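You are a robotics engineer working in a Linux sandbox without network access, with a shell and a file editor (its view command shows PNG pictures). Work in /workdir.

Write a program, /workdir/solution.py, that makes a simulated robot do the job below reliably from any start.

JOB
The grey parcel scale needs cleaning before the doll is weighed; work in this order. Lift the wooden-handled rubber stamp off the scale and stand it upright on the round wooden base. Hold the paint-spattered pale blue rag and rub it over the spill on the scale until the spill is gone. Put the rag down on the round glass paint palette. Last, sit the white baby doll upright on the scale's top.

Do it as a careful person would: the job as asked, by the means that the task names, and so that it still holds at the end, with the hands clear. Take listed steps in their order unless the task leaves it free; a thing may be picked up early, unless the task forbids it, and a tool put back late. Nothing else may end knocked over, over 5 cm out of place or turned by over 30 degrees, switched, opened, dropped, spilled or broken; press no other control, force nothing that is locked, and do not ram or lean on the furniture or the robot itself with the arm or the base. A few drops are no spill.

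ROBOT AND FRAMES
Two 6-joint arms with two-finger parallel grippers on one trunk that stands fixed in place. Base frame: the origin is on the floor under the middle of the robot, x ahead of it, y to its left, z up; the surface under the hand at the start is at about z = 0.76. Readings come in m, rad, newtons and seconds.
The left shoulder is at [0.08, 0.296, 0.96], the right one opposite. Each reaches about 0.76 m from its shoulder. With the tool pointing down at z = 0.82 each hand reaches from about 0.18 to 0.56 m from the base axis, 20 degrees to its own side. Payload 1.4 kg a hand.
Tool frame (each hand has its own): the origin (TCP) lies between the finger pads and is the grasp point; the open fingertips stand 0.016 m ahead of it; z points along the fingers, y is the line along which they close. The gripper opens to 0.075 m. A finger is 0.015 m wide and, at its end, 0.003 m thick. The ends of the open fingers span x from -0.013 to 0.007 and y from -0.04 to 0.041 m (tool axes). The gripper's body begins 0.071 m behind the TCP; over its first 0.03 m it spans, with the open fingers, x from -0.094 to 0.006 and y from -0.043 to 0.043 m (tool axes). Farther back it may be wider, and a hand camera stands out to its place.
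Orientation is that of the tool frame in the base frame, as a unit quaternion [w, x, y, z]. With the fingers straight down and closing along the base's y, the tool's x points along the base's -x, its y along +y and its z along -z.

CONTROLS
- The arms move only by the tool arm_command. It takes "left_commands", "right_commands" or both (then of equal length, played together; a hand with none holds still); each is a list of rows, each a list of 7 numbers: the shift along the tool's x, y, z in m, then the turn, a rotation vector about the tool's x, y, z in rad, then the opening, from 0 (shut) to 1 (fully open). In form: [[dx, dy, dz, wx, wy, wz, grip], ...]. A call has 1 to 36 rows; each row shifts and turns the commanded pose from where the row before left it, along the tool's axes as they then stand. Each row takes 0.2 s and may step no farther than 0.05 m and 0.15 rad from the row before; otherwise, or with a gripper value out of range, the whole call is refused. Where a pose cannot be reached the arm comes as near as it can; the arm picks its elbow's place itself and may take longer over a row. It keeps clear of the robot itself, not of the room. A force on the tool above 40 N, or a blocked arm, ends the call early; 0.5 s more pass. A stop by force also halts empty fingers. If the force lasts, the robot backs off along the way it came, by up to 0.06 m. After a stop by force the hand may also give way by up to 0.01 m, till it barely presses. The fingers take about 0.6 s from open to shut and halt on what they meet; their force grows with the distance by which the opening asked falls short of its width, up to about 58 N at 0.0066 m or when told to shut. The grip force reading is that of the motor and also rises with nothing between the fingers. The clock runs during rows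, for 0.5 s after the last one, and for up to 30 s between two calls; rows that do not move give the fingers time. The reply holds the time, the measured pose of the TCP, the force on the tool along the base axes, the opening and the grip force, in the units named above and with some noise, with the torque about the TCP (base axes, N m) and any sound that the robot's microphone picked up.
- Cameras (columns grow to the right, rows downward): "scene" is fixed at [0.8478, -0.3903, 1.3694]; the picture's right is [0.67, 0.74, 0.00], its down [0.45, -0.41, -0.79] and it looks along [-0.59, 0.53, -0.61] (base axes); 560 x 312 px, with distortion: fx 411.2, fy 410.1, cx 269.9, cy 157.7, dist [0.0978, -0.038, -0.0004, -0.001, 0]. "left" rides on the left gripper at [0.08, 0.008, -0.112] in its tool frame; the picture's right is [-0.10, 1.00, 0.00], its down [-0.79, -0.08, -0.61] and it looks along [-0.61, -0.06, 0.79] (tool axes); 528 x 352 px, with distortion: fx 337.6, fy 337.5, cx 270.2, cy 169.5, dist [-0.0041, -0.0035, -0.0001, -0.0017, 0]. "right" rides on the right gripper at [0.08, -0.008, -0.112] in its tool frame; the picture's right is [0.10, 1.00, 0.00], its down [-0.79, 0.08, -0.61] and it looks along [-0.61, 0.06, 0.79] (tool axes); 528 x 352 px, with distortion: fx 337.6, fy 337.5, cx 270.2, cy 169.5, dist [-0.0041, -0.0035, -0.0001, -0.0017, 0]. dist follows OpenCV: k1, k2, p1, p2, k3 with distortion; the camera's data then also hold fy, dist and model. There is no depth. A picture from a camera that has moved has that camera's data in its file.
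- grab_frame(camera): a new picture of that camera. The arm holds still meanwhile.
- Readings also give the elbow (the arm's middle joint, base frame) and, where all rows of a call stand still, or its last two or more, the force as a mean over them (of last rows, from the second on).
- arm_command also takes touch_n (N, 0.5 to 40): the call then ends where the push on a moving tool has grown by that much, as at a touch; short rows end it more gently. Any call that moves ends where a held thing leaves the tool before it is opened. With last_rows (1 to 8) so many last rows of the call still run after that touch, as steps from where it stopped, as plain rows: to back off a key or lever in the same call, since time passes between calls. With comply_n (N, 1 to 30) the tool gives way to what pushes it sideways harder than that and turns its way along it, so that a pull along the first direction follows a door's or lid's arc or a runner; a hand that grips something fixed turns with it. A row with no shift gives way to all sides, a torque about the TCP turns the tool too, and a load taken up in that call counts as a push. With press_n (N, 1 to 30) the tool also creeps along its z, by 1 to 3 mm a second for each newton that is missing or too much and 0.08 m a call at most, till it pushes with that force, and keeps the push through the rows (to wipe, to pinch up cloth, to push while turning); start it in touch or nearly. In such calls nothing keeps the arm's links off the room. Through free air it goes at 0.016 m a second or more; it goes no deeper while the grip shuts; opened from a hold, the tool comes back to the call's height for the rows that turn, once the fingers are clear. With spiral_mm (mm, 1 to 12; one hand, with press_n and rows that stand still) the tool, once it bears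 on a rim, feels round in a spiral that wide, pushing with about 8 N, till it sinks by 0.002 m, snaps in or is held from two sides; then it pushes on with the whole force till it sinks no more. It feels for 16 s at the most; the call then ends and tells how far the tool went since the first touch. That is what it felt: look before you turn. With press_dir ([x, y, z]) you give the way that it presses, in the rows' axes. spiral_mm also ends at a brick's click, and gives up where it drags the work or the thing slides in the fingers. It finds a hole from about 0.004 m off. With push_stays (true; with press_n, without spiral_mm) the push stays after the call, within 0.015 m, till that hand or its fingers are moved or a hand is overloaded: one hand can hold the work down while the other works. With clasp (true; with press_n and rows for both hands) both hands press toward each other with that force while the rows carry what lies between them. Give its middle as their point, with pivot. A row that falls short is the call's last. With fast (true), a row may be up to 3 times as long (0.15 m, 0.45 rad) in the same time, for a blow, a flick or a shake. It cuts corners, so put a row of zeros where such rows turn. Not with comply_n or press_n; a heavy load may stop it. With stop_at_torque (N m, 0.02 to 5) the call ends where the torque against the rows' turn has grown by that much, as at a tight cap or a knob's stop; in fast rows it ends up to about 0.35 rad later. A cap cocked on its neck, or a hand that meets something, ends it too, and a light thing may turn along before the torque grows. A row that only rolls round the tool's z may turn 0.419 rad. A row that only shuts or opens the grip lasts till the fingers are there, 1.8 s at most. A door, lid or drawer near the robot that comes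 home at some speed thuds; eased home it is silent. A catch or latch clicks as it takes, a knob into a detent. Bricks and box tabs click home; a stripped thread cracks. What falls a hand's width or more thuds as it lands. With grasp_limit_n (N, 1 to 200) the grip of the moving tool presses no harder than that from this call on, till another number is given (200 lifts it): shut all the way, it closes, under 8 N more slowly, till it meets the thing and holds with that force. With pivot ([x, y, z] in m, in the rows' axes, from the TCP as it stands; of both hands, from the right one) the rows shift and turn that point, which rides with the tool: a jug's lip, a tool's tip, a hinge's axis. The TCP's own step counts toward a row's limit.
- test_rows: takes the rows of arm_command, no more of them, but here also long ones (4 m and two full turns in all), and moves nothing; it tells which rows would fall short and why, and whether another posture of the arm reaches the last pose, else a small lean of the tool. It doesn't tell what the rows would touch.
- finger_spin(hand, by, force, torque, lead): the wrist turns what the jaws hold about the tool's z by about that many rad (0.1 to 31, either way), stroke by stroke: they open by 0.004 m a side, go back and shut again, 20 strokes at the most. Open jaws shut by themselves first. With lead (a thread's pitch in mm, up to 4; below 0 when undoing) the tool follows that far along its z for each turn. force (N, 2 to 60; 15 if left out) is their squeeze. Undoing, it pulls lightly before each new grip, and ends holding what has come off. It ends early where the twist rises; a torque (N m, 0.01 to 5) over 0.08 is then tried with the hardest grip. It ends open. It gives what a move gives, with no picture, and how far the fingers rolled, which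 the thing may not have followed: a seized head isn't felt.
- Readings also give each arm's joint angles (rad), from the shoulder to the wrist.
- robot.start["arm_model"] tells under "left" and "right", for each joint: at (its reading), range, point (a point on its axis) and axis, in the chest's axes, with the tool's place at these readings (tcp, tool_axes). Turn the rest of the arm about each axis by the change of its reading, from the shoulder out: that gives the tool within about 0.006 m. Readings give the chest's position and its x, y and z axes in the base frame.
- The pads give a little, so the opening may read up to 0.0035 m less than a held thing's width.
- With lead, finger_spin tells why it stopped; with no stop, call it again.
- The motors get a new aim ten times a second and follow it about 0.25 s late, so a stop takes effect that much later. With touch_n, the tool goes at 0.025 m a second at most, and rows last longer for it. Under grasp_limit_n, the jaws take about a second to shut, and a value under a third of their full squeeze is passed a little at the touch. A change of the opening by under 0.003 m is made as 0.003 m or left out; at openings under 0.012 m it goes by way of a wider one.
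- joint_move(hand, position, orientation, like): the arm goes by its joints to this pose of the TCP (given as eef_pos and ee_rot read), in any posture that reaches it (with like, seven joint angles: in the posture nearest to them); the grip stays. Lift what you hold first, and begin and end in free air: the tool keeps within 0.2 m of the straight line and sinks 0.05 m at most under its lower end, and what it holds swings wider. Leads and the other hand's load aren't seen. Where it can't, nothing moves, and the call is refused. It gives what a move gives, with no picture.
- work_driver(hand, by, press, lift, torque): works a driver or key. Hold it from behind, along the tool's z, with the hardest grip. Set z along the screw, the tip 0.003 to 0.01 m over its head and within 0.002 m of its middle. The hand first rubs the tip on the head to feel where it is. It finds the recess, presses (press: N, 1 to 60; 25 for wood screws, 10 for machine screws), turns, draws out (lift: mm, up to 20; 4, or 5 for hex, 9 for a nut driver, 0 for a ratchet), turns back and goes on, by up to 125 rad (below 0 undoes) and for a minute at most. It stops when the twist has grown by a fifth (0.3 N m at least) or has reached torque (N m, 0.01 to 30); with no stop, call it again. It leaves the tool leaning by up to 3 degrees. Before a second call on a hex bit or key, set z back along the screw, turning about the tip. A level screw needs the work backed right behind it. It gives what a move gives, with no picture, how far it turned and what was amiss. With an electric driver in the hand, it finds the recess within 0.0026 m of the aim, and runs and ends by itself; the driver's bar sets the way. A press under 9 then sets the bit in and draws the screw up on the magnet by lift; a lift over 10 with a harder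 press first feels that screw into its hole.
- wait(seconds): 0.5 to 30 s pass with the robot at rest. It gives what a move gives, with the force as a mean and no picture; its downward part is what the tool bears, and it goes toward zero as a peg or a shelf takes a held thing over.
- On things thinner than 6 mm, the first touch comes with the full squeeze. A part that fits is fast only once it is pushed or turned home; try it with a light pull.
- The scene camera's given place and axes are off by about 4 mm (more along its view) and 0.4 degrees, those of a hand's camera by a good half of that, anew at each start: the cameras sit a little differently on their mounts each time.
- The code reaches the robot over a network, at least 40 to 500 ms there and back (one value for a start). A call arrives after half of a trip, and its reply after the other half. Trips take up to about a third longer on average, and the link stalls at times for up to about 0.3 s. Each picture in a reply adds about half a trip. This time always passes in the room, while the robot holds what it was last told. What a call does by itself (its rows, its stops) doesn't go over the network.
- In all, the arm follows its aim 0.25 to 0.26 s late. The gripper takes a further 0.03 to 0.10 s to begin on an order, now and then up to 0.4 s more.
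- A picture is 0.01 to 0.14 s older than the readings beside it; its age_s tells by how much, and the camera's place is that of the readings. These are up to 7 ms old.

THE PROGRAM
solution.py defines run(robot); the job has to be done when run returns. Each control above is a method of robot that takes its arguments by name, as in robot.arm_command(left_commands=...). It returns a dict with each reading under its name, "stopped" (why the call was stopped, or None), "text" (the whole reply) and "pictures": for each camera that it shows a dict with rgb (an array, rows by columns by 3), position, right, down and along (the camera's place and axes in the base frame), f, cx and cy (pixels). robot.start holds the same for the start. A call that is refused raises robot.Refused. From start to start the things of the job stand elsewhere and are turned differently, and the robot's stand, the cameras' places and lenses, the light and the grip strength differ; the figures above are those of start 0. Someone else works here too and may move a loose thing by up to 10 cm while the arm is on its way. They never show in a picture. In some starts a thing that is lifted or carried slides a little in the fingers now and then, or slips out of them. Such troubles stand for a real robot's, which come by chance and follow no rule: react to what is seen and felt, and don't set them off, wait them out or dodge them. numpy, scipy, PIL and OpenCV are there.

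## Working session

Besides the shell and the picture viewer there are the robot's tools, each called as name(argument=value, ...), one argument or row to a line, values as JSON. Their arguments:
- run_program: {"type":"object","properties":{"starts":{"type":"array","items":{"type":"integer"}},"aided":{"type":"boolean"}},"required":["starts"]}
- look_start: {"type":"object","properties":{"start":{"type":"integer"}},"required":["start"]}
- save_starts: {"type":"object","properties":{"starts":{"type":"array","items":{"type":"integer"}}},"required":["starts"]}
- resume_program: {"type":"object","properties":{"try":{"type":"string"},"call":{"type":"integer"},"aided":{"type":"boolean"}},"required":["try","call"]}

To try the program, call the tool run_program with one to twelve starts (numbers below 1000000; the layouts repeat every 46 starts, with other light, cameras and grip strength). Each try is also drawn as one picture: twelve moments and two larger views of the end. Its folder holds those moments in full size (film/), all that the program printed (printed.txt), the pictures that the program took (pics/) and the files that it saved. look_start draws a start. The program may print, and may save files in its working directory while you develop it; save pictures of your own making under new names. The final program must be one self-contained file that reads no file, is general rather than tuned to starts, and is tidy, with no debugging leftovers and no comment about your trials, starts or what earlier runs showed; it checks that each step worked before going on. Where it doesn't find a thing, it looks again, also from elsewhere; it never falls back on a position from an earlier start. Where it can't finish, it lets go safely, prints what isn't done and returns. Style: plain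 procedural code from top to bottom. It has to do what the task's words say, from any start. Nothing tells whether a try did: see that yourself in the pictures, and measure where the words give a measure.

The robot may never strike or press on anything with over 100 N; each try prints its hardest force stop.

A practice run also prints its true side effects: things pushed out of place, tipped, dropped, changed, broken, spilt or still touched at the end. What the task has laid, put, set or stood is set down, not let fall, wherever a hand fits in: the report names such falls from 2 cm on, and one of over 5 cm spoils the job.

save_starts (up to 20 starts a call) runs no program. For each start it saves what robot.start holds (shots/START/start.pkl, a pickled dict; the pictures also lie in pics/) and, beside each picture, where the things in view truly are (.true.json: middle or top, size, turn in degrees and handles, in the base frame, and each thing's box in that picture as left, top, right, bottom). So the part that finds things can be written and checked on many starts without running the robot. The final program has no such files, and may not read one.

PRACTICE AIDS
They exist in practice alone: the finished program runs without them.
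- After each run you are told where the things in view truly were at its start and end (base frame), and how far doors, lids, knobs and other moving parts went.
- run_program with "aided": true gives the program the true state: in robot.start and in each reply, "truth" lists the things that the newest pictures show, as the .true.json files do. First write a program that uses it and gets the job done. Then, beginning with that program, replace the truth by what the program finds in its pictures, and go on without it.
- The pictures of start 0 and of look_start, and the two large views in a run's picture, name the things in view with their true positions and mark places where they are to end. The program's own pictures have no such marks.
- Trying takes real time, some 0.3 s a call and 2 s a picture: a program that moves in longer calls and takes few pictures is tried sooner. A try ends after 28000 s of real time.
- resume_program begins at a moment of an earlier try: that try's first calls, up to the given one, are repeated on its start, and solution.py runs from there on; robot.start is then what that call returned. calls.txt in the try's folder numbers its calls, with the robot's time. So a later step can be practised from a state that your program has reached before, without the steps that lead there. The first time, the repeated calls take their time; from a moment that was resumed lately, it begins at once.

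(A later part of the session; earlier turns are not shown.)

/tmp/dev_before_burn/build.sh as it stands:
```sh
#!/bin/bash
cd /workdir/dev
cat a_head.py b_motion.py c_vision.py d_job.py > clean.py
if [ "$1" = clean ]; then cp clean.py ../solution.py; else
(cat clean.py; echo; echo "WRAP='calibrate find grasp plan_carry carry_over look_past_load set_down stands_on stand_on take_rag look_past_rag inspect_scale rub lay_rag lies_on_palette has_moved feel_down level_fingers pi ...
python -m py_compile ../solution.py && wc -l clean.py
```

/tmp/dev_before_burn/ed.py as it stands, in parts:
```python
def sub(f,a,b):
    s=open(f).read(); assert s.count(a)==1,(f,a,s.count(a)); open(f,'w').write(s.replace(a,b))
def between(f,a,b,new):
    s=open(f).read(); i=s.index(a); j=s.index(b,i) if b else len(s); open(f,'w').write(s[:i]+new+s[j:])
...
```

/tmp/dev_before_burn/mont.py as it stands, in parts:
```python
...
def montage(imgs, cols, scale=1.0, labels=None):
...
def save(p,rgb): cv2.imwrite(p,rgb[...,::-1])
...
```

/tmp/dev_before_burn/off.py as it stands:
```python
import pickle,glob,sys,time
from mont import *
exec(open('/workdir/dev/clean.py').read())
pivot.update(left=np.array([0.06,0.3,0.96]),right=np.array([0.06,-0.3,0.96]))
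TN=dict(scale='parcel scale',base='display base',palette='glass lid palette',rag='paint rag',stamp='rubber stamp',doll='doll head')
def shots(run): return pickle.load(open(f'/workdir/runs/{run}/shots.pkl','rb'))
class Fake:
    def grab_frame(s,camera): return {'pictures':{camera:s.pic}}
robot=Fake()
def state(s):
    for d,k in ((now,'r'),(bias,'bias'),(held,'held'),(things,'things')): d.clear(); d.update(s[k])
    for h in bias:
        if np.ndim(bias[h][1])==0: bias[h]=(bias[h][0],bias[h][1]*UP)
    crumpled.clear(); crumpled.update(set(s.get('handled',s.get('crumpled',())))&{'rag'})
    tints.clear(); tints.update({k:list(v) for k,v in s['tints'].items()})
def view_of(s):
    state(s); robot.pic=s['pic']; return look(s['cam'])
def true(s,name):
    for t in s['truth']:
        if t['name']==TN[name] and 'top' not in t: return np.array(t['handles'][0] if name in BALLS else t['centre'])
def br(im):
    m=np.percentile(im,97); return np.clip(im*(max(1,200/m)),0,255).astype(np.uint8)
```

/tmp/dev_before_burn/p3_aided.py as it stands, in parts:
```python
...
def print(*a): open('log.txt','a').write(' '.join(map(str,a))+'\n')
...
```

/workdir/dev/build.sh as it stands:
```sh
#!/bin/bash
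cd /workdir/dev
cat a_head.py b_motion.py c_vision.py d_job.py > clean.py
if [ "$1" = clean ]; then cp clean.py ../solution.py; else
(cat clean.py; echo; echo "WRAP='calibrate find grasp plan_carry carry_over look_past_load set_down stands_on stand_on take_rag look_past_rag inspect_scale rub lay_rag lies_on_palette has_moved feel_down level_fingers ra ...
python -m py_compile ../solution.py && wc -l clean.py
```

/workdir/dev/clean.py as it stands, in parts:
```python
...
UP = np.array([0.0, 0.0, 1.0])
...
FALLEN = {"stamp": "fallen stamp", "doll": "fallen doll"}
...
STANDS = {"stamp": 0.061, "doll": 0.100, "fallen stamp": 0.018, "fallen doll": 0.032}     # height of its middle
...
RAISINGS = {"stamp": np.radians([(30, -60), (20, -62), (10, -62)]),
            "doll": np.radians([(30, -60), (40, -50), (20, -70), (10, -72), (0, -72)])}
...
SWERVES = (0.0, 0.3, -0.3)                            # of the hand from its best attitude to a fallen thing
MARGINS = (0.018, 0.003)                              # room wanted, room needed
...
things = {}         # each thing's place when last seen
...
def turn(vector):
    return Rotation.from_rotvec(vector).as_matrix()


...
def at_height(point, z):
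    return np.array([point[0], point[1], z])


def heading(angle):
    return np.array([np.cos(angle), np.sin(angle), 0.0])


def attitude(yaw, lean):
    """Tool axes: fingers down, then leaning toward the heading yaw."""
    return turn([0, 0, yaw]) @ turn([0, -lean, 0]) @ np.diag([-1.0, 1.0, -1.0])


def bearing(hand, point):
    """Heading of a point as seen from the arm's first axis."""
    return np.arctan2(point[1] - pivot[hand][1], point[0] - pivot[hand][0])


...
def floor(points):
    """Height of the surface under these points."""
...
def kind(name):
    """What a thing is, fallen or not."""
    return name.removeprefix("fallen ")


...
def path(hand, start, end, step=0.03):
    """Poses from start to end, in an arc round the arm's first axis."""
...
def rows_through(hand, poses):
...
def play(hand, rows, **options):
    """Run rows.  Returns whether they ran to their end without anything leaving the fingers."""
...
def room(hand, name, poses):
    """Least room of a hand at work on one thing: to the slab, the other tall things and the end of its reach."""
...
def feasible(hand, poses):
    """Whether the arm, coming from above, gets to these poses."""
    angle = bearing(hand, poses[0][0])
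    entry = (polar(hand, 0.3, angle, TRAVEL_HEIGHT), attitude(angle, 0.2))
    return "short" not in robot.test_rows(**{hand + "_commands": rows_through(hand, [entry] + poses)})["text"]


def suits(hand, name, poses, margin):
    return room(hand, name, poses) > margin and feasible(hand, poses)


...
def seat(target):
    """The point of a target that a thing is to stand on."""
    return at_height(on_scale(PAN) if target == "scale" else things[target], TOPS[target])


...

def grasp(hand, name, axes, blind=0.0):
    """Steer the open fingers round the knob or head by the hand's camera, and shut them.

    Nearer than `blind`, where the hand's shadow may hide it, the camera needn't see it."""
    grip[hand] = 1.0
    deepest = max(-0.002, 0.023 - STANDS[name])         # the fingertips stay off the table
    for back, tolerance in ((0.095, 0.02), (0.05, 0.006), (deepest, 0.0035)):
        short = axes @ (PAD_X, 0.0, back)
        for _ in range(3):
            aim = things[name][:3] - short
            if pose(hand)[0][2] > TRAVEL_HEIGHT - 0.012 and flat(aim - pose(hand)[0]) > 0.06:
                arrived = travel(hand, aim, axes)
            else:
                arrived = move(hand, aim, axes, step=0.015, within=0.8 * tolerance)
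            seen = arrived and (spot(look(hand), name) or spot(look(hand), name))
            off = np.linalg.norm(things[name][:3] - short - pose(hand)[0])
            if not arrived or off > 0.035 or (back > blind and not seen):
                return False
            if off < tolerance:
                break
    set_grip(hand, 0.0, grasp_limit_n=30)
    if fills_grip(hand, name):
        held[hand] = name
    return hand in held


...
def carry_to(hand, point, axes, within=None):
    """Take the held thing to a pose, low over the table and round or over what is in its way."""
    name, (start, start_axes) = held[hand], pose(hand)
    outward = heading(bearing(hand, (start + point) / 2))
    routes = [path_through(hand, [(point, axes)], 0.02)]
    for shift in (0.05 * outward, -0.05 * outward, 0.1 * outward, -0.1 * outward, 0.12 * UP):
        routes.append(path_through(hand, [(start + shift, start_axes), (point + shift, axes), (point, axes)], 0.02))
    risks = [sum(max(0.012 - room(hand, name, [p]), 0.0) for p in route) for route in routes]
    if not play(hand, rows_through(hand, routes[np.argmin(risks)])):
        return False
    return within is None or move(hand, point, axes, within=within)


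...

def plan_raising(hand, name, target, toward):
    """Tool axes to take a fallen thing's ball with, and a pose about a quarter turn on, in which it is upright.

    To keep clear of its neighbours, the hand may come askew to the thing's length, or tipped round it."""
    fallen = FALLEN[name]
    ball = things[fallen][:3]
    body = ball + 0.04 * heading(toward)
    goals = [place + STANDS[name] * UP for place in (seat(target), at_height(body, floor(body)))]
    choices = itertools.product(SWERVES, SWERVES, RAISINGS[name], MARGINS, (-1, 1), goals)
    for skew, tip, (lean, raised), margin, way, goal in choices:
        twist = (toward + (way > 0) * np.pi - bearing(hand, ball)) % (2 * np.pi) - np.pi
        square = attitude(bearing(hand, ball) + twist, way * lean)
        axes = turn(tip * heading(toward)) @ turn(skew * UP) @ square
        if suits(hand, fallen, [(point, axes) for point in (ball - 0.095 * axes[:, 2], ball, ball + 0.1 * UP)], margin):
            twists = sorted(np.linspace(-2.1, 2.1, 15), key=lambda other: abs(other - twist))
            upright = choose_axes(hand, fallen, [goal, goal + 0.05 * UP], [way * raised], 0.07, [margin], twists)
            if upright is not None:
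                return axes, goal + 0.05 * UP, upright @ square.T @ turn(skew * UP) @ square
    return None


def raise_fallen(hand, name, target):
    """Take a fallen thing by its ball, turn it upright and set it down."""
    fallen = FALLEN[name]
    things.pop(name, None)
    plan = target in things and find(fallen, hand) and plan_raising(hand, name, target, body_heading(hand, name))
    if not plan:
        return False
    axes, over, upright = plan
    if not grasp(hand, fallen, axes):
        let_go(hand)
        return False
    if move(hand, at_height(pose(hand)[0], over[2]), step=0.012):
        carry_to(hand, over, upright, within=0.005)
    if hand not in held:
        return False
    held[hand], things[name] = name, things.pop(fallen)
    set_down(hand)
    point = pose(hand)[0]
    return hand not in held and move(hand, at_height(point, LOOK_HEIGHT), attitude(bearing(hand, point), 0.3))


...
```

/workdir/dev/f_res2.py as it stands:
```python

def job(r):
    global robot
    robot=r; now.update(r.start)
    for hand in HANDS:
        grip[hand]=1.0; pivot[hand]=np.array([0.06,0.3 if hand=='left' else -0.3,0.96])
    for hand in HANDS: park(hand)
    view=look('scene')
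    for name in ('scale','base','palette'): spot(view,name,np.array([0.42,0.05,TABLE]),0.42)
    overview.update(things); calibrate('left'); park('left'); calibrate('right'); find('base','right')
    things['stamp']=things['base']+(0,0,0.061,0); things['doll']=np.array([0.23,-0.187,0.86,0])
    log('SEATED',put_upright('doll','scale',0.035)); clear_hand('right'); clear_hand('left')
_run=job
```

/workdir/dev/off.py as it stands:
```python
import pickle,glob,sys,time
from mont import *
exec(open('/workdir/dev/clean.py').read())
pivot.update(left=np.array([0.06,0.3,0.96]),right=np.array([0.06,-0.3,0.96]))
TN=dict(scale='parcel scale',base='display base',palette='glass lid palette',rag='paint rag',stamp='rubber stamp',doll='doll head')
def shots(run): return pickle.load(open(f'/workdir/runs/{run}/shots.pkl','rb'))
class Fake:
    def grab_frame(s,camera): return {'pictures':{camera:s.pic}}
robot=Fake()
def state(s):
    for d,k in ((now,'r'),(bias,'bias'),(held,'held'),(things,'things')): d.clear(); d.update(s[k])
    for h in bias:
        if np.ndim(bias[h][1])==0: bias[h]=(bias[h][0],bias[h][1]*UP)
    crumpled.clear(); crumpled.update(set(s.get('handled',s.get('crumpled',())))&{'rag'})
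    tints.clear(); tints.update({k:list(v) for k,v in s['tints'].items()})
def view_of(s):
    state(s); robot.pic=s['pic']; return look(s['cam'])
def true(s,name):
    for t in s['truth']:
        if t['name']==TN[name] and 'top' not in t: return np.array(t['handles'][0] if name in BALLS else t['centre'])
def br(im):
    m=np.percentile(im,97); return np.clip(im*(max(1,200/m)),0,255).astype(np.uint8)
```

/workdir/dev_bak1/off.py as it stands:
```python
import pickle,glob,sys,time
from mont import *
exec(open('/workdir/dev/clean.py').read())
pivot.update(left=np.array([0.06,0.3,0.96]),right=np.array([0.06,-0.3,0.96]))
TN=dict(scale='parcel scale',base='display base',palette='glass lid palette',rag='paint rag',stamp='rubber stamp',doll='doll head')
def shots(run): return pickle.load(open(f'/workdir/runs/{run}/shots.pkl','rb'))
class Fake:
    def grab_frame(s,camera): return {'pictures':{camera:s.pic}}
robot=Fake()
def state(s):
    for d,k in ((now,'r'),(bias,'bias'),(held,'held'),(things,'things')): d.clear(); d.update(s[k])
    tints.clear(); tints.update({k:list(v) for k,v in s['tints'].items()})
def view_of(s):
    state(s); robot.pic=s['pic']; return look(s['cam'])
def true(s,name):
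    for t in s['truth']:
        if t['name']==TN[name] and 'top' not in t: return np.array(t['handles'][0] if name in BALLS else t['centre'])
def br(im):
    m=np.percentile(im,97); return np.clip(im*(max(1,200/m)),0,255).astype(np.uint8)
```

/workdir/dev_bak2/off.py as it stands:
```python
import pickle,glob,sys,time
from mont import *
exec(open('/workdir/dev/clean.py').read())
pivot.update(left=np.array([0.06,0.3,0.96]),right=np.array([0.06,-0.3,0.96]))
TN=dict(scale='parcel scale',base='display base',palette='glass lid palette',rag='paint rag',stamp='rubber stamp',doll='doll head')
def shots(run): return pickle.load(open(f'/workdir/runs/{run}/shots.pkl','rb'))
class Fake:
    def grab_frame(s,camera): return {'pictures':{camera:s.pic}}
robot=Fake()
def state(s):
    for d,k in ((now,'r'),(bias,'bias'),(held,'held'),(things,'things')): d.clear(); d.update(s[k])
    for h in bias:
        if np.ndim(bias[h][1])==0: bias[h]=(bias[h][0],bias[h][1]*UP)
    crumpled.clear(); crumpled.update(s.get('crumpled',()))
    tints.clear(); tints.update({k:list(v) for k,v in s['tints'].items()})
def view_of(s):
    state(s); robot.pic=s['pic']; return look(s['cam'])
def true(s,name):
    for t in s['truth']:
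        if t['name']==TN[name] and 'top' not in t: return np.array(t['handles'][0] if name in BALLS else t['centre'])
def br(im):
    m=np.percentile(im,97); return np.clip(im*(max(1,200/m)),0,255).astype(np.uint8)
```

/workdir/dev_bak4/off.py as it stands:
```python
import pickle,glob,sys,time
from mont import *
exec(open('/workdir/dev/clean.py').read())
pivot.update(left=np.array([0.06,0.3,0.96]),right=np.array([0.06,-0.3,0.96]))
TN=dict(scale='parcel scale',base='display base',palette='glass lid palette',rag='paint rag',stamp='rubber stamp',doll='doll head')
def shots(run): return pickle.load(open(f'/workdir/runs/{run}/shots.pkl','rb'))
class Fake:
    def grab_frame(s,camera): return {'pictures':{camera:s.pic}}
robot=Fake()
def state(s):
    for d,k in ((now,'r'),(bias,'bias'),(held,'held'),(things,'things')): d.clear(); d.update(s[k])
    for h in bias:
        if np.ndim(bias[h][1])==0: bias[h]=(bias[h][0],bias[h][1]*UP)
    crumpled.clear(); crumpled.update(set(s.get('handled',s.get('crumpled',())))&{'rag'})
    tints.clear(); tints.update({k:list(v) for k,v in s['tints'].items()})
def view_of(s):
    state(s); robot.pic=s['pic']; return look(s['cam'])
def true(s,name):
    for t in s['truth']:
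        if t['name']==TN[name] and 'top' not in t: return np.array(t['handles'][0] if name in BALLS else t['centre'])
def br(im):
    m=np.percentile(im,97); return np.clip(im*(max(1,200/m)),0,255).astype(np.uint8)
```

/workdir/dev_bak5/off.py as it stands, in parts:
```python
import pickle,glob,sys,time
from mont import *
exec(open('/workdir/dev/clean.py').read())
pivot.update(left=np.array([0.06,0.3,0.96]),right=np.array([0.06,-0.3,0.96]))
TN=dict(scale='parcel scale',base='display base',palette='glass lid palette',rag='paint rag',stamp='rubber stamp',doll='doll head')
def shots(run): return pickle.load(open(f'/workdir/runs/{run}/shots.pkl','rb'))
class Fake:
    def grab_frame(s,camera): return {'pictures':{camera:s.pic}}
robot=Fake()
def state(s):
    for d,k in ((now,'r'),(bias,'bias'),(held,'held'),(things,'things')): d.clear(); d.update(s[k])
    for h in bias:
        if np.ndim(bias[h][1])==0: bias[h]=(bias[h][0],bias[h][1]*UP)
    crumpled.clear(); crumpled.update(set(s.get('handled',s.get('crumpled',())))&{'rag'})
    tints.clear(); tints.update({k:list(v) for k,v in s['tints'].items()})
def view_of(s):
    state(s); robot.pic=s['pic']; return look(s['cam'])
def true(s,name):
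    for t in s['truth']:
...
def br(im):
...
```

resume_program(
  try="059_start7020",
  call=165,
  aided=true,
)

```text
start 7020: the program ran to its end; ended at 348 s after 146 calls; force stops 1, the hardest at 43 N; side effects: doll tipped; picture: runs/062_start7020/film.png
truly, at the start (base frame, m): rubber stamp middle [0.342, 0.085, 0.817], turned 108.0 degrees; display base top [0.445, -0.134, 0.771], turned -94.0 degrees; paint rag middle [0.253, 0.308, 0.761], its own corners [[0.143, 0.401, 0.761], [0.158, 0.204, 0.761], [0.356, 0.218, 0.761], [0.341, 0.415, 0.761]], 100% lying open; glass lid palette middle [0.452, 0.292, 0.768], turned 178.0 degrees; baby doll middle [0.212, -0.187, 0.795], turned -23.0 degrees; parcel scale pan top [0.298, 0.07, 0.778], turned -90.0 degrees; doll head middle [0.212, -0.185, 0.86], turned to 0.0 degrees (shut 0.0, open 90.0); parcel scale middle [0.28, 0.07, 0.769], turned -90.0 degrees; doll left arm middle [0.187, -0.157, 0.805], turned to -0.0 degrees (shut 0.0, open 60.0); doll right arm middle [0.251, -0.184, 0.805], turned to -0.0 degrees (shut 0.0, open 60.0); doll left leg middle [0.2, -0.149, 0.771], turned to -0.0 degrees (shut 0.0, open 80.0); doll right leg middle [0.247, -0.168, 0.771], turned to -0.0 degrees (shut 0.0, open 80.0); display base middle [0.445, -0.134, 0.766], turned -94.0 degrees; moss bag middle [0.529, 0.04, 0.77]; silicone finger cap middle [0.448, 0.457, 0.767], turned 161.0 degrees; silicone finger cap middle [0.5, 0.473, 0.767], turned -137.0 degrees
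truly, at the end (base frame, m): rubber stamp middle [0.444, -0.139, 0.811], turned 79.0 degrees; display base top [0.445, -0.134, 0.771], turned -94.0 degrees; paint rag middle [0.461, 0.308, 0.785], its own corners [[0.412, 0.28, 0.775], [0.434, 0.301, 0.78], [0.534, 0.285, 0.768], [0.533, 0.302, 0.769]], 27% lying open; glass lid palette middle [0.452, 0.292, 0.768], turned 178.0 degrees; baby doll middle [0.218, -0.224, 0.785], turned -3.0 degrees; doll head middle [0.212, -0.288, 0.793], turned to 3.3 degrees (shut 0.0, open 90.0); doll right arm middle [0.246, -0.233, 0.812], turned to -0.0 degrees (shut 0.0, open 60.0); doll left arm middle [0.179, -0.229, 0.795], turned to 0.0 degrees (shut 0.0, open 60.0); doll right leg middle [0.237, -0.198, 0.819], turned to 0.0 degrees (shut 0.0, open 80.0); silicone finger cap middle [0.448, 0.457, 0.767], turned 161.0 degrees; doll left leg middle [0.188, -0.195, 0.806], turned to 0.0 degrees (shut 0.0, open 80.0); silicone finger cap middle [0.5, 0.473, 0.767], turned -137.0 degrees; silicone finger cap middle [0.53, 0.551, 0.767], turned -161.0 degrees; glue gun trigger middle [0.563, 0.599, 0.777], turned to -0.0 degrees (shut 0.0, open 17.0); parcel scale middle [0.28, 0.07, 0.769], turned -90.0 degrees; display base middle [0.445, -0.134, 0.766], turned -94.0 degrees
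truly, parts that move: doll head turns from 0 (shut) to 90 (open) degrees: 0 at the start, 0 to 3.3 on the way, 3.3 at the end; doll left arm turns from 0 (shut) to 60 (open) degrees: -0 at the start, -0 to -0 on the way, 0 at the end; doll right arm turns from 0 (shut) to 60 (open) degrees: -0 at the start, -0 to -0 on the way, -0 at the end; doll left leg turns from 0 (shut) to 80 (open) degrees: -0 at the start, -0 to -0 on the way, 0 at the end; doll right leg turns from 0 (shut) to 80 (open) degrees: -0 at the start, -0 to -0 on the way, 0 at the end; parcel scale tare button slides from 0 (shut) to 2 (open) mm: -0 at the start, -0 to -0 on the way, -0 at the end; glue gun trigger turns from 0 (shut) to 17 (open) degrees: -0 at the start, -0 to -0 on the way, -0 at the end
```

```bash
cd /workdir/runs/062_start7020; cut -c1-230 log.txt | sed -n '/> raise_fallen right/,$p' | grep -v "MISS fallen.*r \[0\] other None" | head -70; cd ../../dev; python - <<'E'
from off import *
S=shots('062_start7020')
ims=[];lab=[]
for i,s in enumerate(S):
    if s['cam']=='right' and ('grasp' in s['tag'] or 'body_heading' in s['tag']): ims.append(br(s['pic']['rgb'])); lab.append(f"{i} {s['tag'][-12:]}")
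save('m1.png',montage(ims[:16],4,0.75,lab))
E
```

```text
 262.5 > raise_fallen right doll scale
 262.5  > find fallen doll right
 265.3   MISS fallen doll #22 right  r [0] other 0.3 shift None err None 0.6s
 267.4   MISS fallen doll #23 right  r [0] other 0.37 shift None err None 0.6s
 269.4   MISS fallen doll #24 right  r [0] other 0.26 shift None err None 0.6s
 272.2   MISS fallen doll #25 right  r [0] other 0.33 shift None err None 0.5s
 274.4   MISS fallen doll #26 right  r [0] other 0.34 shift None err None 0.6s
 276.6   spot fallen doll #27 right [0.206, -0.32, 0.793, 0.0] r [0.73] other 0.25 shift None err [-7 -6  0] 0.5s
 278.6   spot fallen doll #28 right [0.205, -0.318, 0.788, 0.0] r [0.8] other None shift [-2  2 -5] err [-8 -4 -5] 0.6s
 278.6  < find view 
 278.6  > body_heading right doll
 284.4  < body_heading 1.396 tcp [0.196, -0.359, 0.975] op 0.0748 0.1 Fz 1.8
 284.4  > plan_raising right doll scale 1.396
 284.4  < plan_raising (<(3, 3)>,[0.298, 0.065, 0.928],<(3, 3)>) tcp [0.196, -0.359, 0.975] op 0.0748 0.1 Fz 1.8
 284.4  > grasp right fallen doll <(3, 3)>
 287.8   spot fallen doll #33 right [0.21, -0.318, 0.794, -0.0] r [0.83] other None shift [5 0 6] err [-3 -4  1] 0.7s
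 289.9   spot fallen doll #34 right [0.21, -0.317, 0.795, 0.0] r [0.8] other None shift [1 0 0] err [-3 -3  2] 0.7s
 294.9   spot fallen doll #35 right [0.208, -0.317, 0.797, -0.0] r [0.69] other None shift [-3  0  3] err [-4 -7 -4] 0.8s
 299.3   spot fallen doll #36 right [0.212, -0.317, 0.795, -0.0] r [0.63] other None shift [ 5  0 -2] err [-5 -6 -4] 0.8s
 299.3   MOVED baby doll [ 0.213 -0.248  0.785] -> [ 0.22  -0.223  0.785] -12.0 83
 301.1   STOP right None None ['stopped in row 2 (right hand): the force on the tool passed its limit at 43 N (the readings are from after the stop); the commanded pose is now the measured one'] [0.207, -0.306, 0.798] 0.0748
 301.1  < grasp False tcp [0.207, -0.306, 0.798] op 0.0748 0.6 Fz 1.8 rubber stamp:[0.444, -0.139, 0.811] tilt 0 baby doll:[0.22, -0.223, 0.785] tilt 83
 303.2 < raise_fallen False tcp [0.229, -0.318, 0.865] op 0.0748 0.1 Fz -1.1
 307.7 > raise_fallen left doll scale
 307.7  > find fallen doll left
 312.9   spot fallen doll #37 left [0.218, -0.327, 0.784, 0.0] r [0.44] other 0.37 shift [  5 -10 -11] err [  6 -39  -9] 0.6s
 312.9  < find view 
 312.9  > body_heading left doll
 318.0  < body_heading 1.571 tcp [0.114, -0.065, 0.974] op 0.075 0.3 Fz -1.1
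 318.0  > plan_raising left doll scale 1.571
 318.0  < plan_raising None tcp [0.114, -0.065, 0.974] op 0.075 0.3 Fz -1.1
 318.0 < raise_fallen False tcp [0.114, -0.065, 0.974] op 0.075 0.3 Fz -1.1
 322.7 > raise_fallen right doll scale
 322.7  > find fallen doll right
 324.6   spot fallen doll #42 right [0.202, -0.292, 0.793, 0.0] r [0.79] other 0.31 shift [-15  35   9] err [-10  -4   0] 0.6s
 324.6  < find view 
 324.6  > body_heading right doll
 330.7  < body_heading 1.309 tcp [0.205, -0.332, 0.975] op 0.0748 0.0 Fz -0.1
 330.7  > plan_raising right doll scale 1.309
 330.7  < plan_raising None tcp [0.205, -0.332, 0.975] op 0.0748 0.0 Fz -0.1
 330.7 < raise_fallen False tcp [0.205, -0.332, 0.975] op 0.0748 0.0 Fz -0.1
 332.9 > raise_fallen left doll scale
 332.9  > find fallen doll left
 337.9   spot fallen doll #47 left [0.213, -0.306, 0.799, -0.0] r [0.43] other None shift [ 11 -14   6] err [  1 -18   6] 0.6s
 337.9  < find view 
 337.9  > body_heading left doll
 343.2  < body_heading 1.484 tcp [0.11, -0.055, 0.974] op 0.075 0.1 Fz 2.7
 343.2  > plan_raising left doll scale 1.484
 343.2  < plan_raising None tcp [0.11, -0.055, 0.974] op 0.075 0.1 Fz 2.7
 343.2 < raise_fallen False tcp [0.11, -0.055, 0.974] op 0.075 0.1 Fz 2.7
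 343.2 SEATED False
 347.9 END
```

View /workdir/dev/m1.png

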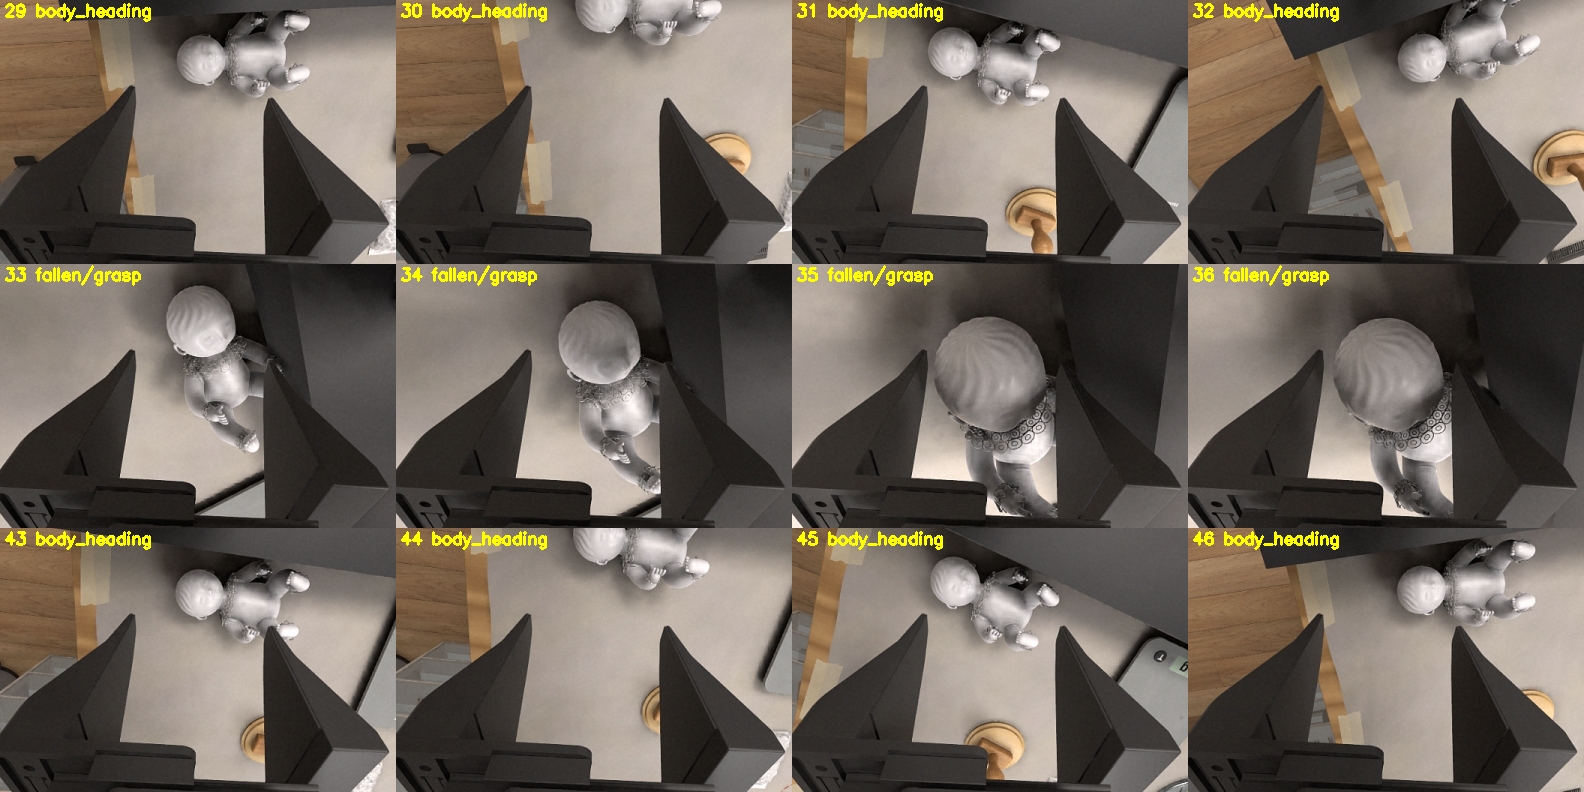

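```bash
cd /workdir/dev; python - <<'E'
from ed import *
sub(D,'''    deepest = max(-0.002, 0.023 - STANDS[name])         # the fingertips stay off the table
    for back, tolerance in ((0.095, 0.02), (0.05, 0.006), (deepest, 0.0035)):''',
'''    last = (shortfall(name, axes), 0.0035 if name == kind(name) else 0.0055)
    for back, tolerance in ((0.095, 0.02), (0.05, 0.006), last):''')
sub(D,'''def grasp(hand, name, axes, blind=0.0):''','''def shortfall(name, axes):
    """How far short of a ball's middle the TCP stays, so that the open fingertips keep off the table."""
    lowest = abs(axes[2]) @ (0.01, 0.041, 0.016)
    return max(-0.002, (lowest + 0.005 - STANDS[name]) / -axes[2, 2])


def grasp(hand, name, axes, blind=0.0):''')
sub(D,'''        if suits(hand, fallen, [(point, axes) for point in (ball - 0.095 * axes[:, 2], ball, ball + 0.1 * UP)], margin):
''','''        stops = (ball - 0.095 * axes[:, 2], ball, ball + 0.1 * UP)
        if shortfall(fallen, axes) < 0.009 and suits(hand, fallen, [(point, axes) for point in stops], margin):
''')
E
./build.sh f_res2.py; awk 'length>120' clean.py; python t_plan4.py | grep -v base; python - <<'E'
exec(open('clean.py').read())
for n in ('stamp','doll','fallen stamp','fallen doll'):
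    print(n,[round(shortfall(n,attitude(0,np.radians(l))),4) for l in (0,10,20,30,40,58)],[round(shortfall(n,turn([0.3,0,0])@attitude(0,np.radians(l))),4) for l in (0,10,20,30,40)])
E
```

```text
1243 clean.py
[True, False]
doll 354 right 0.81 left 0.7 either 0.98
stamp 398 right 0.46 left 0.5 either 0.704
stamp [-0.002, -0.002, -0.002, -0.002, -0.002, -0.002] [-0.002, -0.002, -0.002, -0.002, -0.002]
doll [-0.002, -0.002, -0.002, -0.002, -0.002, -0.002] [-0.002, -0.002, -0.002, -0.002, -0.002]
fallen stamp [np.float64(0.003), np.float64(0.0046), np.float64(0.0058), np.float64(0.0068), np.float64(0.0074), np.float64(0.0075)] [np.float64(0.0151), np.float64(0.0168), np.float64(0.0187), np.float64(0.0207), np.float64(0.0232)]
fallen doll [-0.002, -0.002, -0.002, -0.002, -0.002, -0.002] [np.float64(0.0004), np.float64(0.0019), np.float64(0.0031), np.float64(0.0038), np.float64(0.0041)]
```

resume_program(
  try="059_start7020",
  call=165,
  aided=true,
)

```text
start 7020: the program ran to its end; ended at 526 s after 336 calls; force stops 0; side effects: none; picture: runs/063_start7020/film.png
truly, at the start (base frame, m): rubber stamp middle [0.342, 0.085, 0.817], turned 108.0 degrees; display base top [0.445, -0.134, 0.771], turned -94.0 degrees; paint rag middle [0.253, 0.308, 0.761], its own corners [[0.143, 0.401, 0.761], [0.158, 0.204, 0.761], [0.356, 0.218, 0.761], [0.341, 0.415, 0.761]], 100% lying open; glass lid palette middle [0.452, 0.292, 0.768], turned 178.0 degrees; baby doll middle [0.212, -0.187, 0.795], turned -23.0 degrees; parcel scale pan top [0.298, 0.07, 0.778], turned -90.0 degrees; doll head middle [0.212, -0.185, 0.86], turned to 0.0 degrees (shut 0.0, open 90.0); parcel scale middle [0.28, 0.07, 0.769], turned -90.0 degrees; doll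 left arm middle [0.187, -0.157, 0.805], turned to -0.0 degrees (shut 0.0, open 60.0); doll right arm middle [0.251, -0.184, 0.805], turned to -0.0 degrees (shut 0.0, open 60.0); doll left leg middle [0.2, -0.149, 0.771], turned to -0.0 degrees (shut 0.0, open 80.0); doll right leg middle [0.247, -0.168, 0.771], turned to -0.0 degrees (shut 0.0, open 80.0); display base middle [0.445, -0.134, 0.766], turned -94.0 degrees; moss bag middle [0.529, 0.04, 0.77]; silicone finger cap middle [0.448, 0.457, 0.767], turned 161.0 degrees; silicone finger cap middle [0.5, 0.473, 0.767], turned -137.0 degrees
truly, at the end (base frame, m): rubber stamp middle [0.444, -0.139, 0.811], turned 79.0 degrees; display base top [0.445, -0.134, 0.771], turned -94.0 degrees; paint rag middle [0.461, 0.308, 0.785], its own corners [[0.412, 0.28, 0.775], [0.434, 0.301, 0.78], [0.534, 0.285, 0.768], [0.533, 0.302, 0.769]], 27% lying open; glass lid palette middle [0.452, 0.292, 0.768], turned 178.0 degrees; baby doll middle [0.297, 0.09, 0.813], turned 38.0 degrees; silicone finger cap middle [0.448, 0.457, 0.767], turned 161.0 degrees; silicone finger cap middle [0.5, 0.473, 0.767], turned -137.0 degrees; doll right arm middle [0.314, 0.125, 0.823], turned to -0.0 degrees (shut 0.0, open 60.0); doll head middle [0.296, 0.091, 0.878], turned to -12.2 degrees (shut 0.0, open 90.0); doll right leg middle [0.299, 0.13, 0.789], turned to 0.0 degrees (shut 0.0, open 80.0); silicone finger cap middle [0.53, 0.551, 0.767], turned -161.0 degrees; doll left arm middle [0.259, 0.083, 0.823], turned to -0.0 degrees (shut 0.0, open 60.0); glue gun trigger middle [0.563, 0.599, 0.777], turned to -0.0 degrees (shut 0.0, open 17.0); parcel scale middle [0.28, 0.07, 0.769], turned -90.0 degrees; display base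 middle [0.445, -0.134, 0.766], turned -94.0 degrees; hot glue gun middle [0.579, 0.592, 0.777], turned -30.0 degrees
truly, parts that move: doll head turns from 0 (shut) to 90 (open) degrees: 0 at the start, -12.2 to 2.5 on the way, -12.2 at the end; doll left arm turns from 0 (shut) to 60 (open) degrees: -0 at the start, -0 to -0 on the way, -0 at the end; doll right arm turns from 0 (shut) to 60 (open) degrees: -0 at the start, -0 to -0 on the way, -0 at the end; doll left leg turns from 0 (shut) to 80 (open) degrees: -0 at the start, -0 to -0 on the way, 0 at the end; doll right leg turns from 0 (shut) to 80 (open) degrees: -0 at the start, -0 to -0 on the way, 0 at the end; parcel scale tare button slides from 0 (shut) to 2 (open) mm: -0 at the start, -0 to -0 on the way, -0 at the end; glue gun trigger turns from 0 (shut) to 17 (open) degrees: -0 at the start, -0 to -0 on the way, -0 at the end
```

```bash
cd /workdir/runs/063_start7020; cut -c1-210 log.txt | sed -n '/> raise_fallen right/,$p' | grep -v "MISS\|> find\|< find\|> body_h\|> plan_r\|has_moved" | head -90
```

```text
 262.9 > raise_fallen right doll scale
 276.8   spot fallen doll #27 right [0.207, -0.321, 0.792, 0.0] r [0.7] other 0.26 shift None err [-6 -7 -1] 0.5s
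 278.9   spot fallen doll #28 right [0.204, -0.319, 0.793, -0.0] r [0.8] other None shift [-3  2  0] err [-9 -5  0] 0.6s
 284.8  < body_heading 1.396 tcp [0.194, -0.361, 0.975] op 0.0748 0.0 Fz 0.8
 284.8  < plan_raising (<(3, 3)>,[0.297, 0.065, 0.928],<(3, 3)>) tcp [0.194, -0.361, 0.975] op 0.0748 0.0 Fz 0.8
 284.8  > grasp right fallen doll <(3, 3)>
 288.1   spot fallen doll #33 right [0.209, -0.318, 0.793, 0.0] r [0.78] other None shift [5 1 0] err [-4 -4  0] 0.7s
 290.3   spot fallen doll #34 right [0.21, -0.318, 0.794, 0.0] r [0.78] other None shift [1 0 1] err [-3 -4  1] 0.8s
 292.5   spot fallen doll #35 right [0.21, -0.317, 0.792, 0.0] r [0.58] other None shift [ 0  1 -2] err [-3 -3 -1] 0.9s
 295.1  < grasp True tcp [0.208, -0.32, 0.795] op 0.0547 30.0 Fz 0.9 rubber stamp:[0.444, -0.139, 0.811] tilt 0 baby doll:[0.213, -0.25, 0.785] tilt 84
 295.1  MOVED baby doll [ 0.213 -0.25   0.785] -> [ 0.211 -0.249  0.913] 3.0 84
 298.0  MOVED baby doll [ 0.211 -0.249  0.913] -> [ 0.212 -0.249  0.955] 3.0 84
 299.2  MOVED baby doll [ 0.212 -0.249  0.955] -> [ 0.185 -0.145  0.883] 20.0 80
 301.8  MOVED baby doll [ 0.185 -0.145  0.883] -> [ 0.302 -0.039  0.876] -34.0 63
 305.1  > set_down right
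 306.1   > feel_down right 0.840
 319.8   < feel_down False tcp [0.267, -0.092, 0.839] op 0.0547 29.7 Fz 4.5
 320.5   MOVED baby doll [ 0.302 -0.039  0.805] -> [ 0.303 -0.042  0.802] -32.0 70
 321.5   MOVED baby doll [ 0.303 -0.042  0.802] -> [ 0.331 -0.058  0.795] -56.0 55
 322.9  < set_down None tcp [0.304, -0.109, 0.876] op 0.0748 0.1 Fz 0.3 rubber stamp:[0.444, -0.139, 0.811] tilt 0 baby doll:[0.331, -0.058, 0.795] tilt 55
 322.9  MOVED baby doll [ 0.331 -0.058  0.795] -> [ 0.275 -0.068  0.786] -10.0 84
 325.2 < raise_fallen True tcp [0.306, -0.11, 0.973] op 0.0748 0.1 Fz 0.7
 325.2 > stands_on right doll scale 0.035
 326.8   spot scale #36 right [0.279, 0.065, 0.778, 0.009] r [0.74] other 0.08 shift [1 0 0] err [-1 -5  9] 0.4s
 326.8 < stands_on False tcp [0.229, -0.018, 0.976] op 0.0748 0.0 Fz -2.9
 326.8 > stand_on right doll scale 0.035
 328.6   spot scale #37 right [0.279, 0.065, 0.778, 0.01] r [0.74] other 0.09 shift [0 0 1] err [-1 -5  9] 0.4s
 336.6   spot doll #41 right [0.226, -0.169, 0.852, -0.0] r [0.55] other 0.39 shift [-41 -77  13] err [-29 -40  57] 0.6s
 338.1   spot doll #42 right [0.224, -0.167, 0.852, -0.0] r [0.52] other None shift [-2  2  0] err [-31 -38  57] 0.7s
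 338.1  > plan_carry right doll scale
 338.1  < plan_carry (0.140,<(3, 3)>) tcp [0.178, -0.207, 0.976] op 0.0748 0.0 Fz 0.7
 338.1  > grasp right doll <(3, 3)>
 340.4   spot doll #43 right [0.225, -0.167, 0.851, -0.0] r [0.48] other None shift [ 1  0 -1] err [-30 -38  56] 0.7s
 342.6  < grasp False tcp [0.217, -0.173, 0.9] op 0.0748 0.1 Fz 2.8 rubber stamp:[0.444, -0.139, 0.811] tilt 0 baby doll:[0.275, -0.068, 0.786] tilt 84
 347.7   spot scale #46 right [0.279, 0.064, 0.778, 0.01] r [0.76] other 0.09 shift [ 0 -1  0] err [-1 -6  9] 0.5s
 350.1   spot doll #47 right [0.225, -0.166, 0.851, -0.0] r [0.58] other None shift [0 1 0] err [-30 -37  56] 0.7s
 350.1  > plan_carry right doll scale
 350.1  < plan_carry (0.140,<(3, 3)>) tcp [0.179, -0.203, 0.976] op 0.0748 0.0 Fz 3.2
 350.1  > grasp right doll <(3, 3)>
 352.4   spot doll #48 right [0.225, -0.167, 0.851, -0.0] r [0.53] other None shift [ 1 -1  0] err [-30 -38  56] 0.7s
 354.6  < grasp False tcp [0.217, -0.173, 0.9] op 0.0748 0.0 Fz 2.1 rubber stamp:[0.444, -0.139, 0.811] tilt 0 baby doll:[0.275, -0.068, 0.786] tilt 84
 360.1   spot scale #51 right [0.279, 0.064, 0.777, 0.009] r [0.74] other 0.1 shift [-1  0 -1] err [-1 -6  8] 0.4s
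 362.5   spot doll #52 right [0.226, -0.166, 0.851, -0.0] r [0.55] other None shift [0 1 0] err [-29 -37  56] 0.7s
 362.5  > plan_carry right doll scale
 362.5  < plan_carry (0.140,<(3, 3)>) tcp [0.18, -0.202, 0.976] op 0.0748 0.1 Fz 2.4
 362.5  > grasp right doll <(3, 3)>
 364.8   spot doll #53 right [0.225, -0.167, 0.851, -0.0] r [0.48] other None shift [-1 -1  0] err [-30 -38  56] 0.8s
 375.7  < grasp False tcp [0.223, -0.169, 0.846] op 0.0 16.1 Fz 1.0 rubber stamp:[0.444, -0.139, 0.811] tilt 0 baby doll:[0.275, -0.068, 0.786] tilt 84
 380.7   spot scale #58 right [0.28, 0.064, 0.778, 0.01] r [0.74] other 0.06 shift [1 0 0] err [ 0 -6  9] 0.4s
 383.2   spot doll #59 right [0.224, -0.167, 0.852, 0.0] r [0.54] other None shift [-1  0  1] err [-31 -38  57] 0.6s
 383.2  > plan_carry right doll scale
 383.2  < plan_carry (0.140,<(3, 3)>) tcp [0.179, -0.203, 0.975] op 0.075 0.0 Fz -0.8
 383.2  > grasp right doll <(3, 3)>
 385.5   spot doll #60 right [0.225, -0.168, 0.852, 0.0] r [0.46] other None shift [ 1 -1  0] err [-30 -39  57] 0.6s
 396.3  < grasp False tcp [0.223, -0.17, 0.847] op 0.0 29.5 Fz 0.9 rubber stamp:[0.444, -0.139, 0.811] tilt 0 baby doll:[0.275, -0.068, 0.786] tilt 84
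 401.3   spot scale #65 right [0.279, 0.065, 0.778, 0.01] r [0.74] other 0.1 shift [0 0 0] err [-1 -5  9] 0.4s
 403.6   spot doll #66 right [0.227, -0.168, 0.852, 0.0] r [0.49] other None shift [2 0 0] err [-28 -39  57] 0.6s
 403.6  > plan_carry right doll scale
 403.6  < plan_carry (0.140,<(3, 3)>) tcp [0.179, -0.201, 0.977] op 0.075 0.0 Fz 1.9
 403.6  > grasp right doll <(3, 3)>
 405.8   spot doll #67 right [0.226, -0.169, 0.853, -0.0] r [0.45] other None shift [-1 -2  1] err [-29 -40  58] 0.5s
 415.7  < grasp False tcp [0.223, -0.171, 0.848] op 0.0 11.5 Fz -1.1 rubber stamp:[0.444, -0.139, 0.811] tilt 0 baby doll:[0.275, -0.068, 0.786] tilt 84
 420.5   spot scale #72 right [0.279, 0.064, 0.778, 0.01] r [0.75] other 0.1 shift [ 0 -1  0] err [-1 -6  9] 0.5s
 422.9   spot doll #73 right [0.226, -0.167, 0.852, -0.0] r [0.55] other None shift [ 0  2 -1] err [-29 -38  57] 0.7s
 422.9  > plan_carry right doll scale
 422.9  < plan_carry (0.140,<(3, 3)>) tcp [0.18, -0.204, 0.975] op 0.075 0.0 Fz 2.2
 422.9  > grasp right doll <(3, 3)>
 425.2   spot doll #74 right [0.225, -0.168, 0.851, 0.0] r [0.47] other None shift [-1 -1  0] err [-30 -39  56] 0.7s
 435.8  < grasp False tcp [0.222, -0.17, 0.847] op 0.0 11.5 Fz -1.0 rubber stamp:[0.444, -0.139, 0.811] tilt 0 baby doll:[0.275, -0.068, 0.786] tilt 84
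 438.5 < stand_on False tcp [0.213, -0.177, 0.917] op 0.075 0.1 Fz -2.7
 442.2 > raise_fallen left doll scale
 465.7   spot fallen doll #87 left [0.258, -0.153, 0.785, -0.0] r [0.55] other 0.47 shift None err [  3 -24 -10] 0.7s
 467.4   spot fallen doll #88 left [0.258, -0.142, 0.794, -0.0] r [0.68] other None shift [ 0 11  9] err [  3 -13  -1] 0.6s
 472.8  < body_heading 1.309 tcp [0.143, 0.013, 0.977] op 0.075 0.1 Fz 1.1
 472.8  < plan_raising (<(3, 3)>,[0.297, 0.064, 0.928],<(3, 3)>) tcp [0.143, 0.013, 0.977] op 0.075 0.1 Fz 1.1
 472.8  > grasp left fallen doll <(3, 3)>
 477.2   spot fallen doll #93 left [0.253, -0.141, 0.801, -0.0] r [0.68] other None shift [-4  1  8] err [ -2 -12   6] 0.7s
 479.1   spot fallen doll #94 left [0.254, -0.147, 0.79, -0.0] r [0.63] other None shift [  1  -7 -11] err [ -1 -18  -5] 0.8s
 480.8   spot fallen doll #95 left [0.254, -0.146, 0.796, 0.0] r [0.63] other None shift [-1  1  5] err [ -1 -17   1] 0.8s
 482.4   spot fallen doll #96 left [0.253, -0.14, 0.802, -0.0] r [0.64] other None shift [-1  6  7] err [ -2 -11   7] 0.7s
 485.2   spot fallen doll #97 left [0.254, -0.145, 0.791, 0.0] r [0.56] other None shift [  1  -5 -11] err [ -1 -16  -4] 0.9s
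 489.5   spot fallen doll #98 left [0.251, -0.141, 0.801, 0.0] r [0.6] other None shift [-3  5  9] err [ -4 -12   6] 0.9s
 493.5   spot fallen doll #99 left [0.25, -0.143, 0.801, 0.0] r [0.59] other None shift [-1 -2  0] err [ -5 -14   6] 0.9s
 496.3  < grasp True tcp [0.252, -0.143, 0.797] op 0.0536 28.8 Fz 0.4 rubber stamp:[0.444, -0.139, 0.811] tilt 0 baby doll:[0.275, -0.068, 0.786] tilt 84
 496.3  MOVED baby doll [ 0.275 -0.068  0.786] -> [ 0.275 -0.069  0.906] -10.0 84
 499.0  MOVED baby doll [ 0.275 -0.069  0.906] -> [0.294 0.084 0.861] 40.0 11
 503.0  > set_down left
 503.9   > feel_down left 0.840
 509.2   < feel_down True tcp [0.301, 0.06, 0.886] op 0.0538 29.5 Fz 6.4
 510.0   MOVED baby doll [0.298 0.081 0.815] -> [0.297 0.09  0.813] 38.0 0
```

```bash
cd /workdir/dev; python - <<'E'
from ed import *
between(D,'def plan_raising','def raise_fallen','''def plan_raising(hand, name, target, toward):
    """Tool axes to take a fallen thing's ball with, and a pose about a quarter turn on, in which it is upright.

    To keep clear of its neighbours, the hand may come askew to the thing's length, or tipped round it."""
    fallen = FALLEN[name]
    ball = things[fallen][:3]
    body = ball + 0.04 * heading(toward)
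    goals = [place + STANDS[name] * UP for place in (seat(target), at_height(body, floor(body)))]
    for skew, tip, (lean, raised), margin, way in itertools.product(SWERVES, SWERVES, RAISINGS[name], MARGINS, (-1, 1)):
        twist = (toward + (way > 0) * np.pi - bearing(hand, ball)) % (2 * np.pi) - np.pi
        square = attitude(bearing(hand, ball) + twist, way * lean)
        axes = turn(tip * heading(toward)) @ turn(skew * UP) @ square
        taking = [(point, axes) for point in (ball - 0.095 * axes[:, 2], ball, ball + 0.1 * UP)]
        if shortfall(fallen, axes) > 0.009 or not suits(hand, fallen, taking, margin):
            continue
        for goal, other in itertools.product(goals, sorted(np.linspace(-2.1, 2.1, 15), key=lambda t: abs(t - twist))):
            upright = attitude(bearing(hand, goal) + other, way * raised) @ square.T @ turn(skew * UP) @ square
            over = goal + 0.05 * UP
            swing = path(hand, (at_height(ball, over[2]), axes), (over, upright))[::3]
            setting = [(point, upright) for point in (over, goal, goal - 0.07 * upright[:, 2])]
            if suits(hand, fallen, swing + setting, margin):
                return axes, over, upright
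    return None


''')
sub(D,'''    risks = [sum(max(0.012 - room(hand, name, [p]), 0.0) for p in route) for route in routes]
    if not play(hand, rows_through(hand, routes[np.argmin(risks)])):
        return False
''','''    safest = sorted(routes, key=lambda route: sum(max(0.012 - room(hand, name, [p]), 0.0) for p in route))
    route = next((route for route in safest if feasible(hand, route[::len(route) // 12 + 1])), routes[0])
    if not play(hand, rows_through(hand, route)):
        return False
''')
E
./build.sh f_res2.py; awk 'length>120' clean.py; time python t_plan4.py | grep -v base
```

```text
1247 clean.py
[True, False]
doll 354 right 0.82 left 0.7 either 0.98
stamp 398 right 0.46 left 0.49 either 0.696
real	0m8.857s
user	0m16.092s
sys	0m0.146s
```

resume_program(
  try="059_start7020",
  call=165,
  aided=true,
)

```text
start 7020: the program ran to its end; ended at 329 s after 127 calls; force stops 0; side effects: doll tipped; picture: runs/064_start7020/film.png
truly, at the start (base frame, m): rubber stamp middle [0.342, 0.085, 0.817], turned 108.0 degrees; display base top [0.445, -0.134, 0.771], turned -94.0 degrees; paint rag middle [0.253, 0.308, 0.761], its own corners [[0.143, 0.401, 0.761], [0.158, 0.204, 0.761], [0.356, 0.218, 0.761], [0.341, 0.415, 0.761]], 100% lying open; glass lid palette middle [0.452, 0.292, 0.768], turned 178.0 degrees; baby doll middle [0.212, -0.187, 0.795], turned -23.0 degrees; parcel scale pan top [0.298, 0.07, 0.778], turned -90.0 degrees; doll head middle [0.212, -0.185, 0.86], turned to 0.0 degrees (shut 0.0, open 90.0); parcel scale middle [0.28, 0.07, 0.769], turned -90.0 degrees; doll left arm middle [0.187, -0.157, 0.805], turned to -0.0 degrees (shut 0.0, open 60.0); doll right arm middle [0.251, -0.184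, 0.805], turned to -0.0 degrees (shut 0.0, open 60.0); doll left leg middle [0.2, -0.149, 0.771], turned to -0.0 degrees (shut 0.0, open 80.0); doll right leg middle [0.247, -0.168, 0.771], turned to -0.0 degrees (shut 0.0, open 80.0); display base middle [0.445, -0.134, 0.766], turned -94.0 degrees; moss bag middle [0.529, 0.04, 0.77]; silicone finger cap middle [0.448, 0.457, 0.767], turned 161.0 degrees; silicone finger cap middle [0.5, 0.473, 0.767], turned -137.0 degrees
truly, at the end (base frame, m): rubber stamp middle [0.444, -0.139, 0.811], turned 79.0 degrees; display base top [0.445, -0.134, 0.771], turned -94.0 degrees; paint rag middle [0.461, 0.308, 0.785], its own corners [[0.412, 0.28, 0.775], [0.434, 0.301, 0.78], [0.534, 0.285, 0.768], [0.533, 0.302, 0.769]], 27% lying open; glass lid palette middle [0.452, 0.292, 0.768], turned 178.0 degrees; baby doll middle [0.213, -0.25, 0.785], turned 1.0 degrees; doll head middle [0.213, -0.314, 0.793], turned to 2.5 degrees (shut 0.0, open 90.0); doll right arm middle [0.242, -0.257, 0.812], turned to -0.0 degrees (shut 0.0, open 60.0); doll right leg middle [0.231, -0.222, 0.819], turned to 0.0 degrees (shut 0.0, open 80.0); doll left leg middle [0.181, -0.223, 0.806], turned to 0.0 degrees (shut 0.0, open 80.0); silicone finger cap middle [0.448, 0.457, 0.767], turned 161.0 degrees; silicone finger cap middle [0.5, 0.473, 0.767], turned -137.0 degrees; silicone finger cap middle [0.53, 0.551, 0.767], turned -161.0 degrees; glue gun trigger middle [0.563, 0.599, 0.777], turned to -0.0 degrees (shut 0.0, open 17.0); parcel scale middle [0.28, 0.07, 0.769], turned -90.0 degrees; hot glue gun middle [0.579, 0.592, 0.777], turned -30.0 degrees; display base middle [0.445, -0.134, 0.766], turned -94.0 degrees
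truly, parts that move: doll head turns from 0 (shut) to 90 (open) degrees: 0 at the start, 0 to 2.5 on the way, 2.5 at the end; doll left arm turns from 0 (shut) to 60 (open) degrees: -0 at the start, -0 to -0 on the way, -0 at the end; doll right arm turns from 0 (shut) to 60 (open) degrees: -0 at the start, -0 to -0 on the way, -0 at the end; doll left leg turns from 0 (shut) to 80 (open) degrees: -0 at the start, -0 to -0 on the way, 0 at the end; doll right leg turns from 0 (shut) to 80 (open) degrees: -0 at the start, -0 to -0 on the way, 0 at the end; parcel scale tare button slides from 0 (shut) to 2 (open) mm: -0 at the start, -0 to -0 on the way, -0 at the end; glue gun trigger turns from 0 (shut) to 17 (open) degrees: -0 at the start, -0 to -0 on the way, -0 at the end
```

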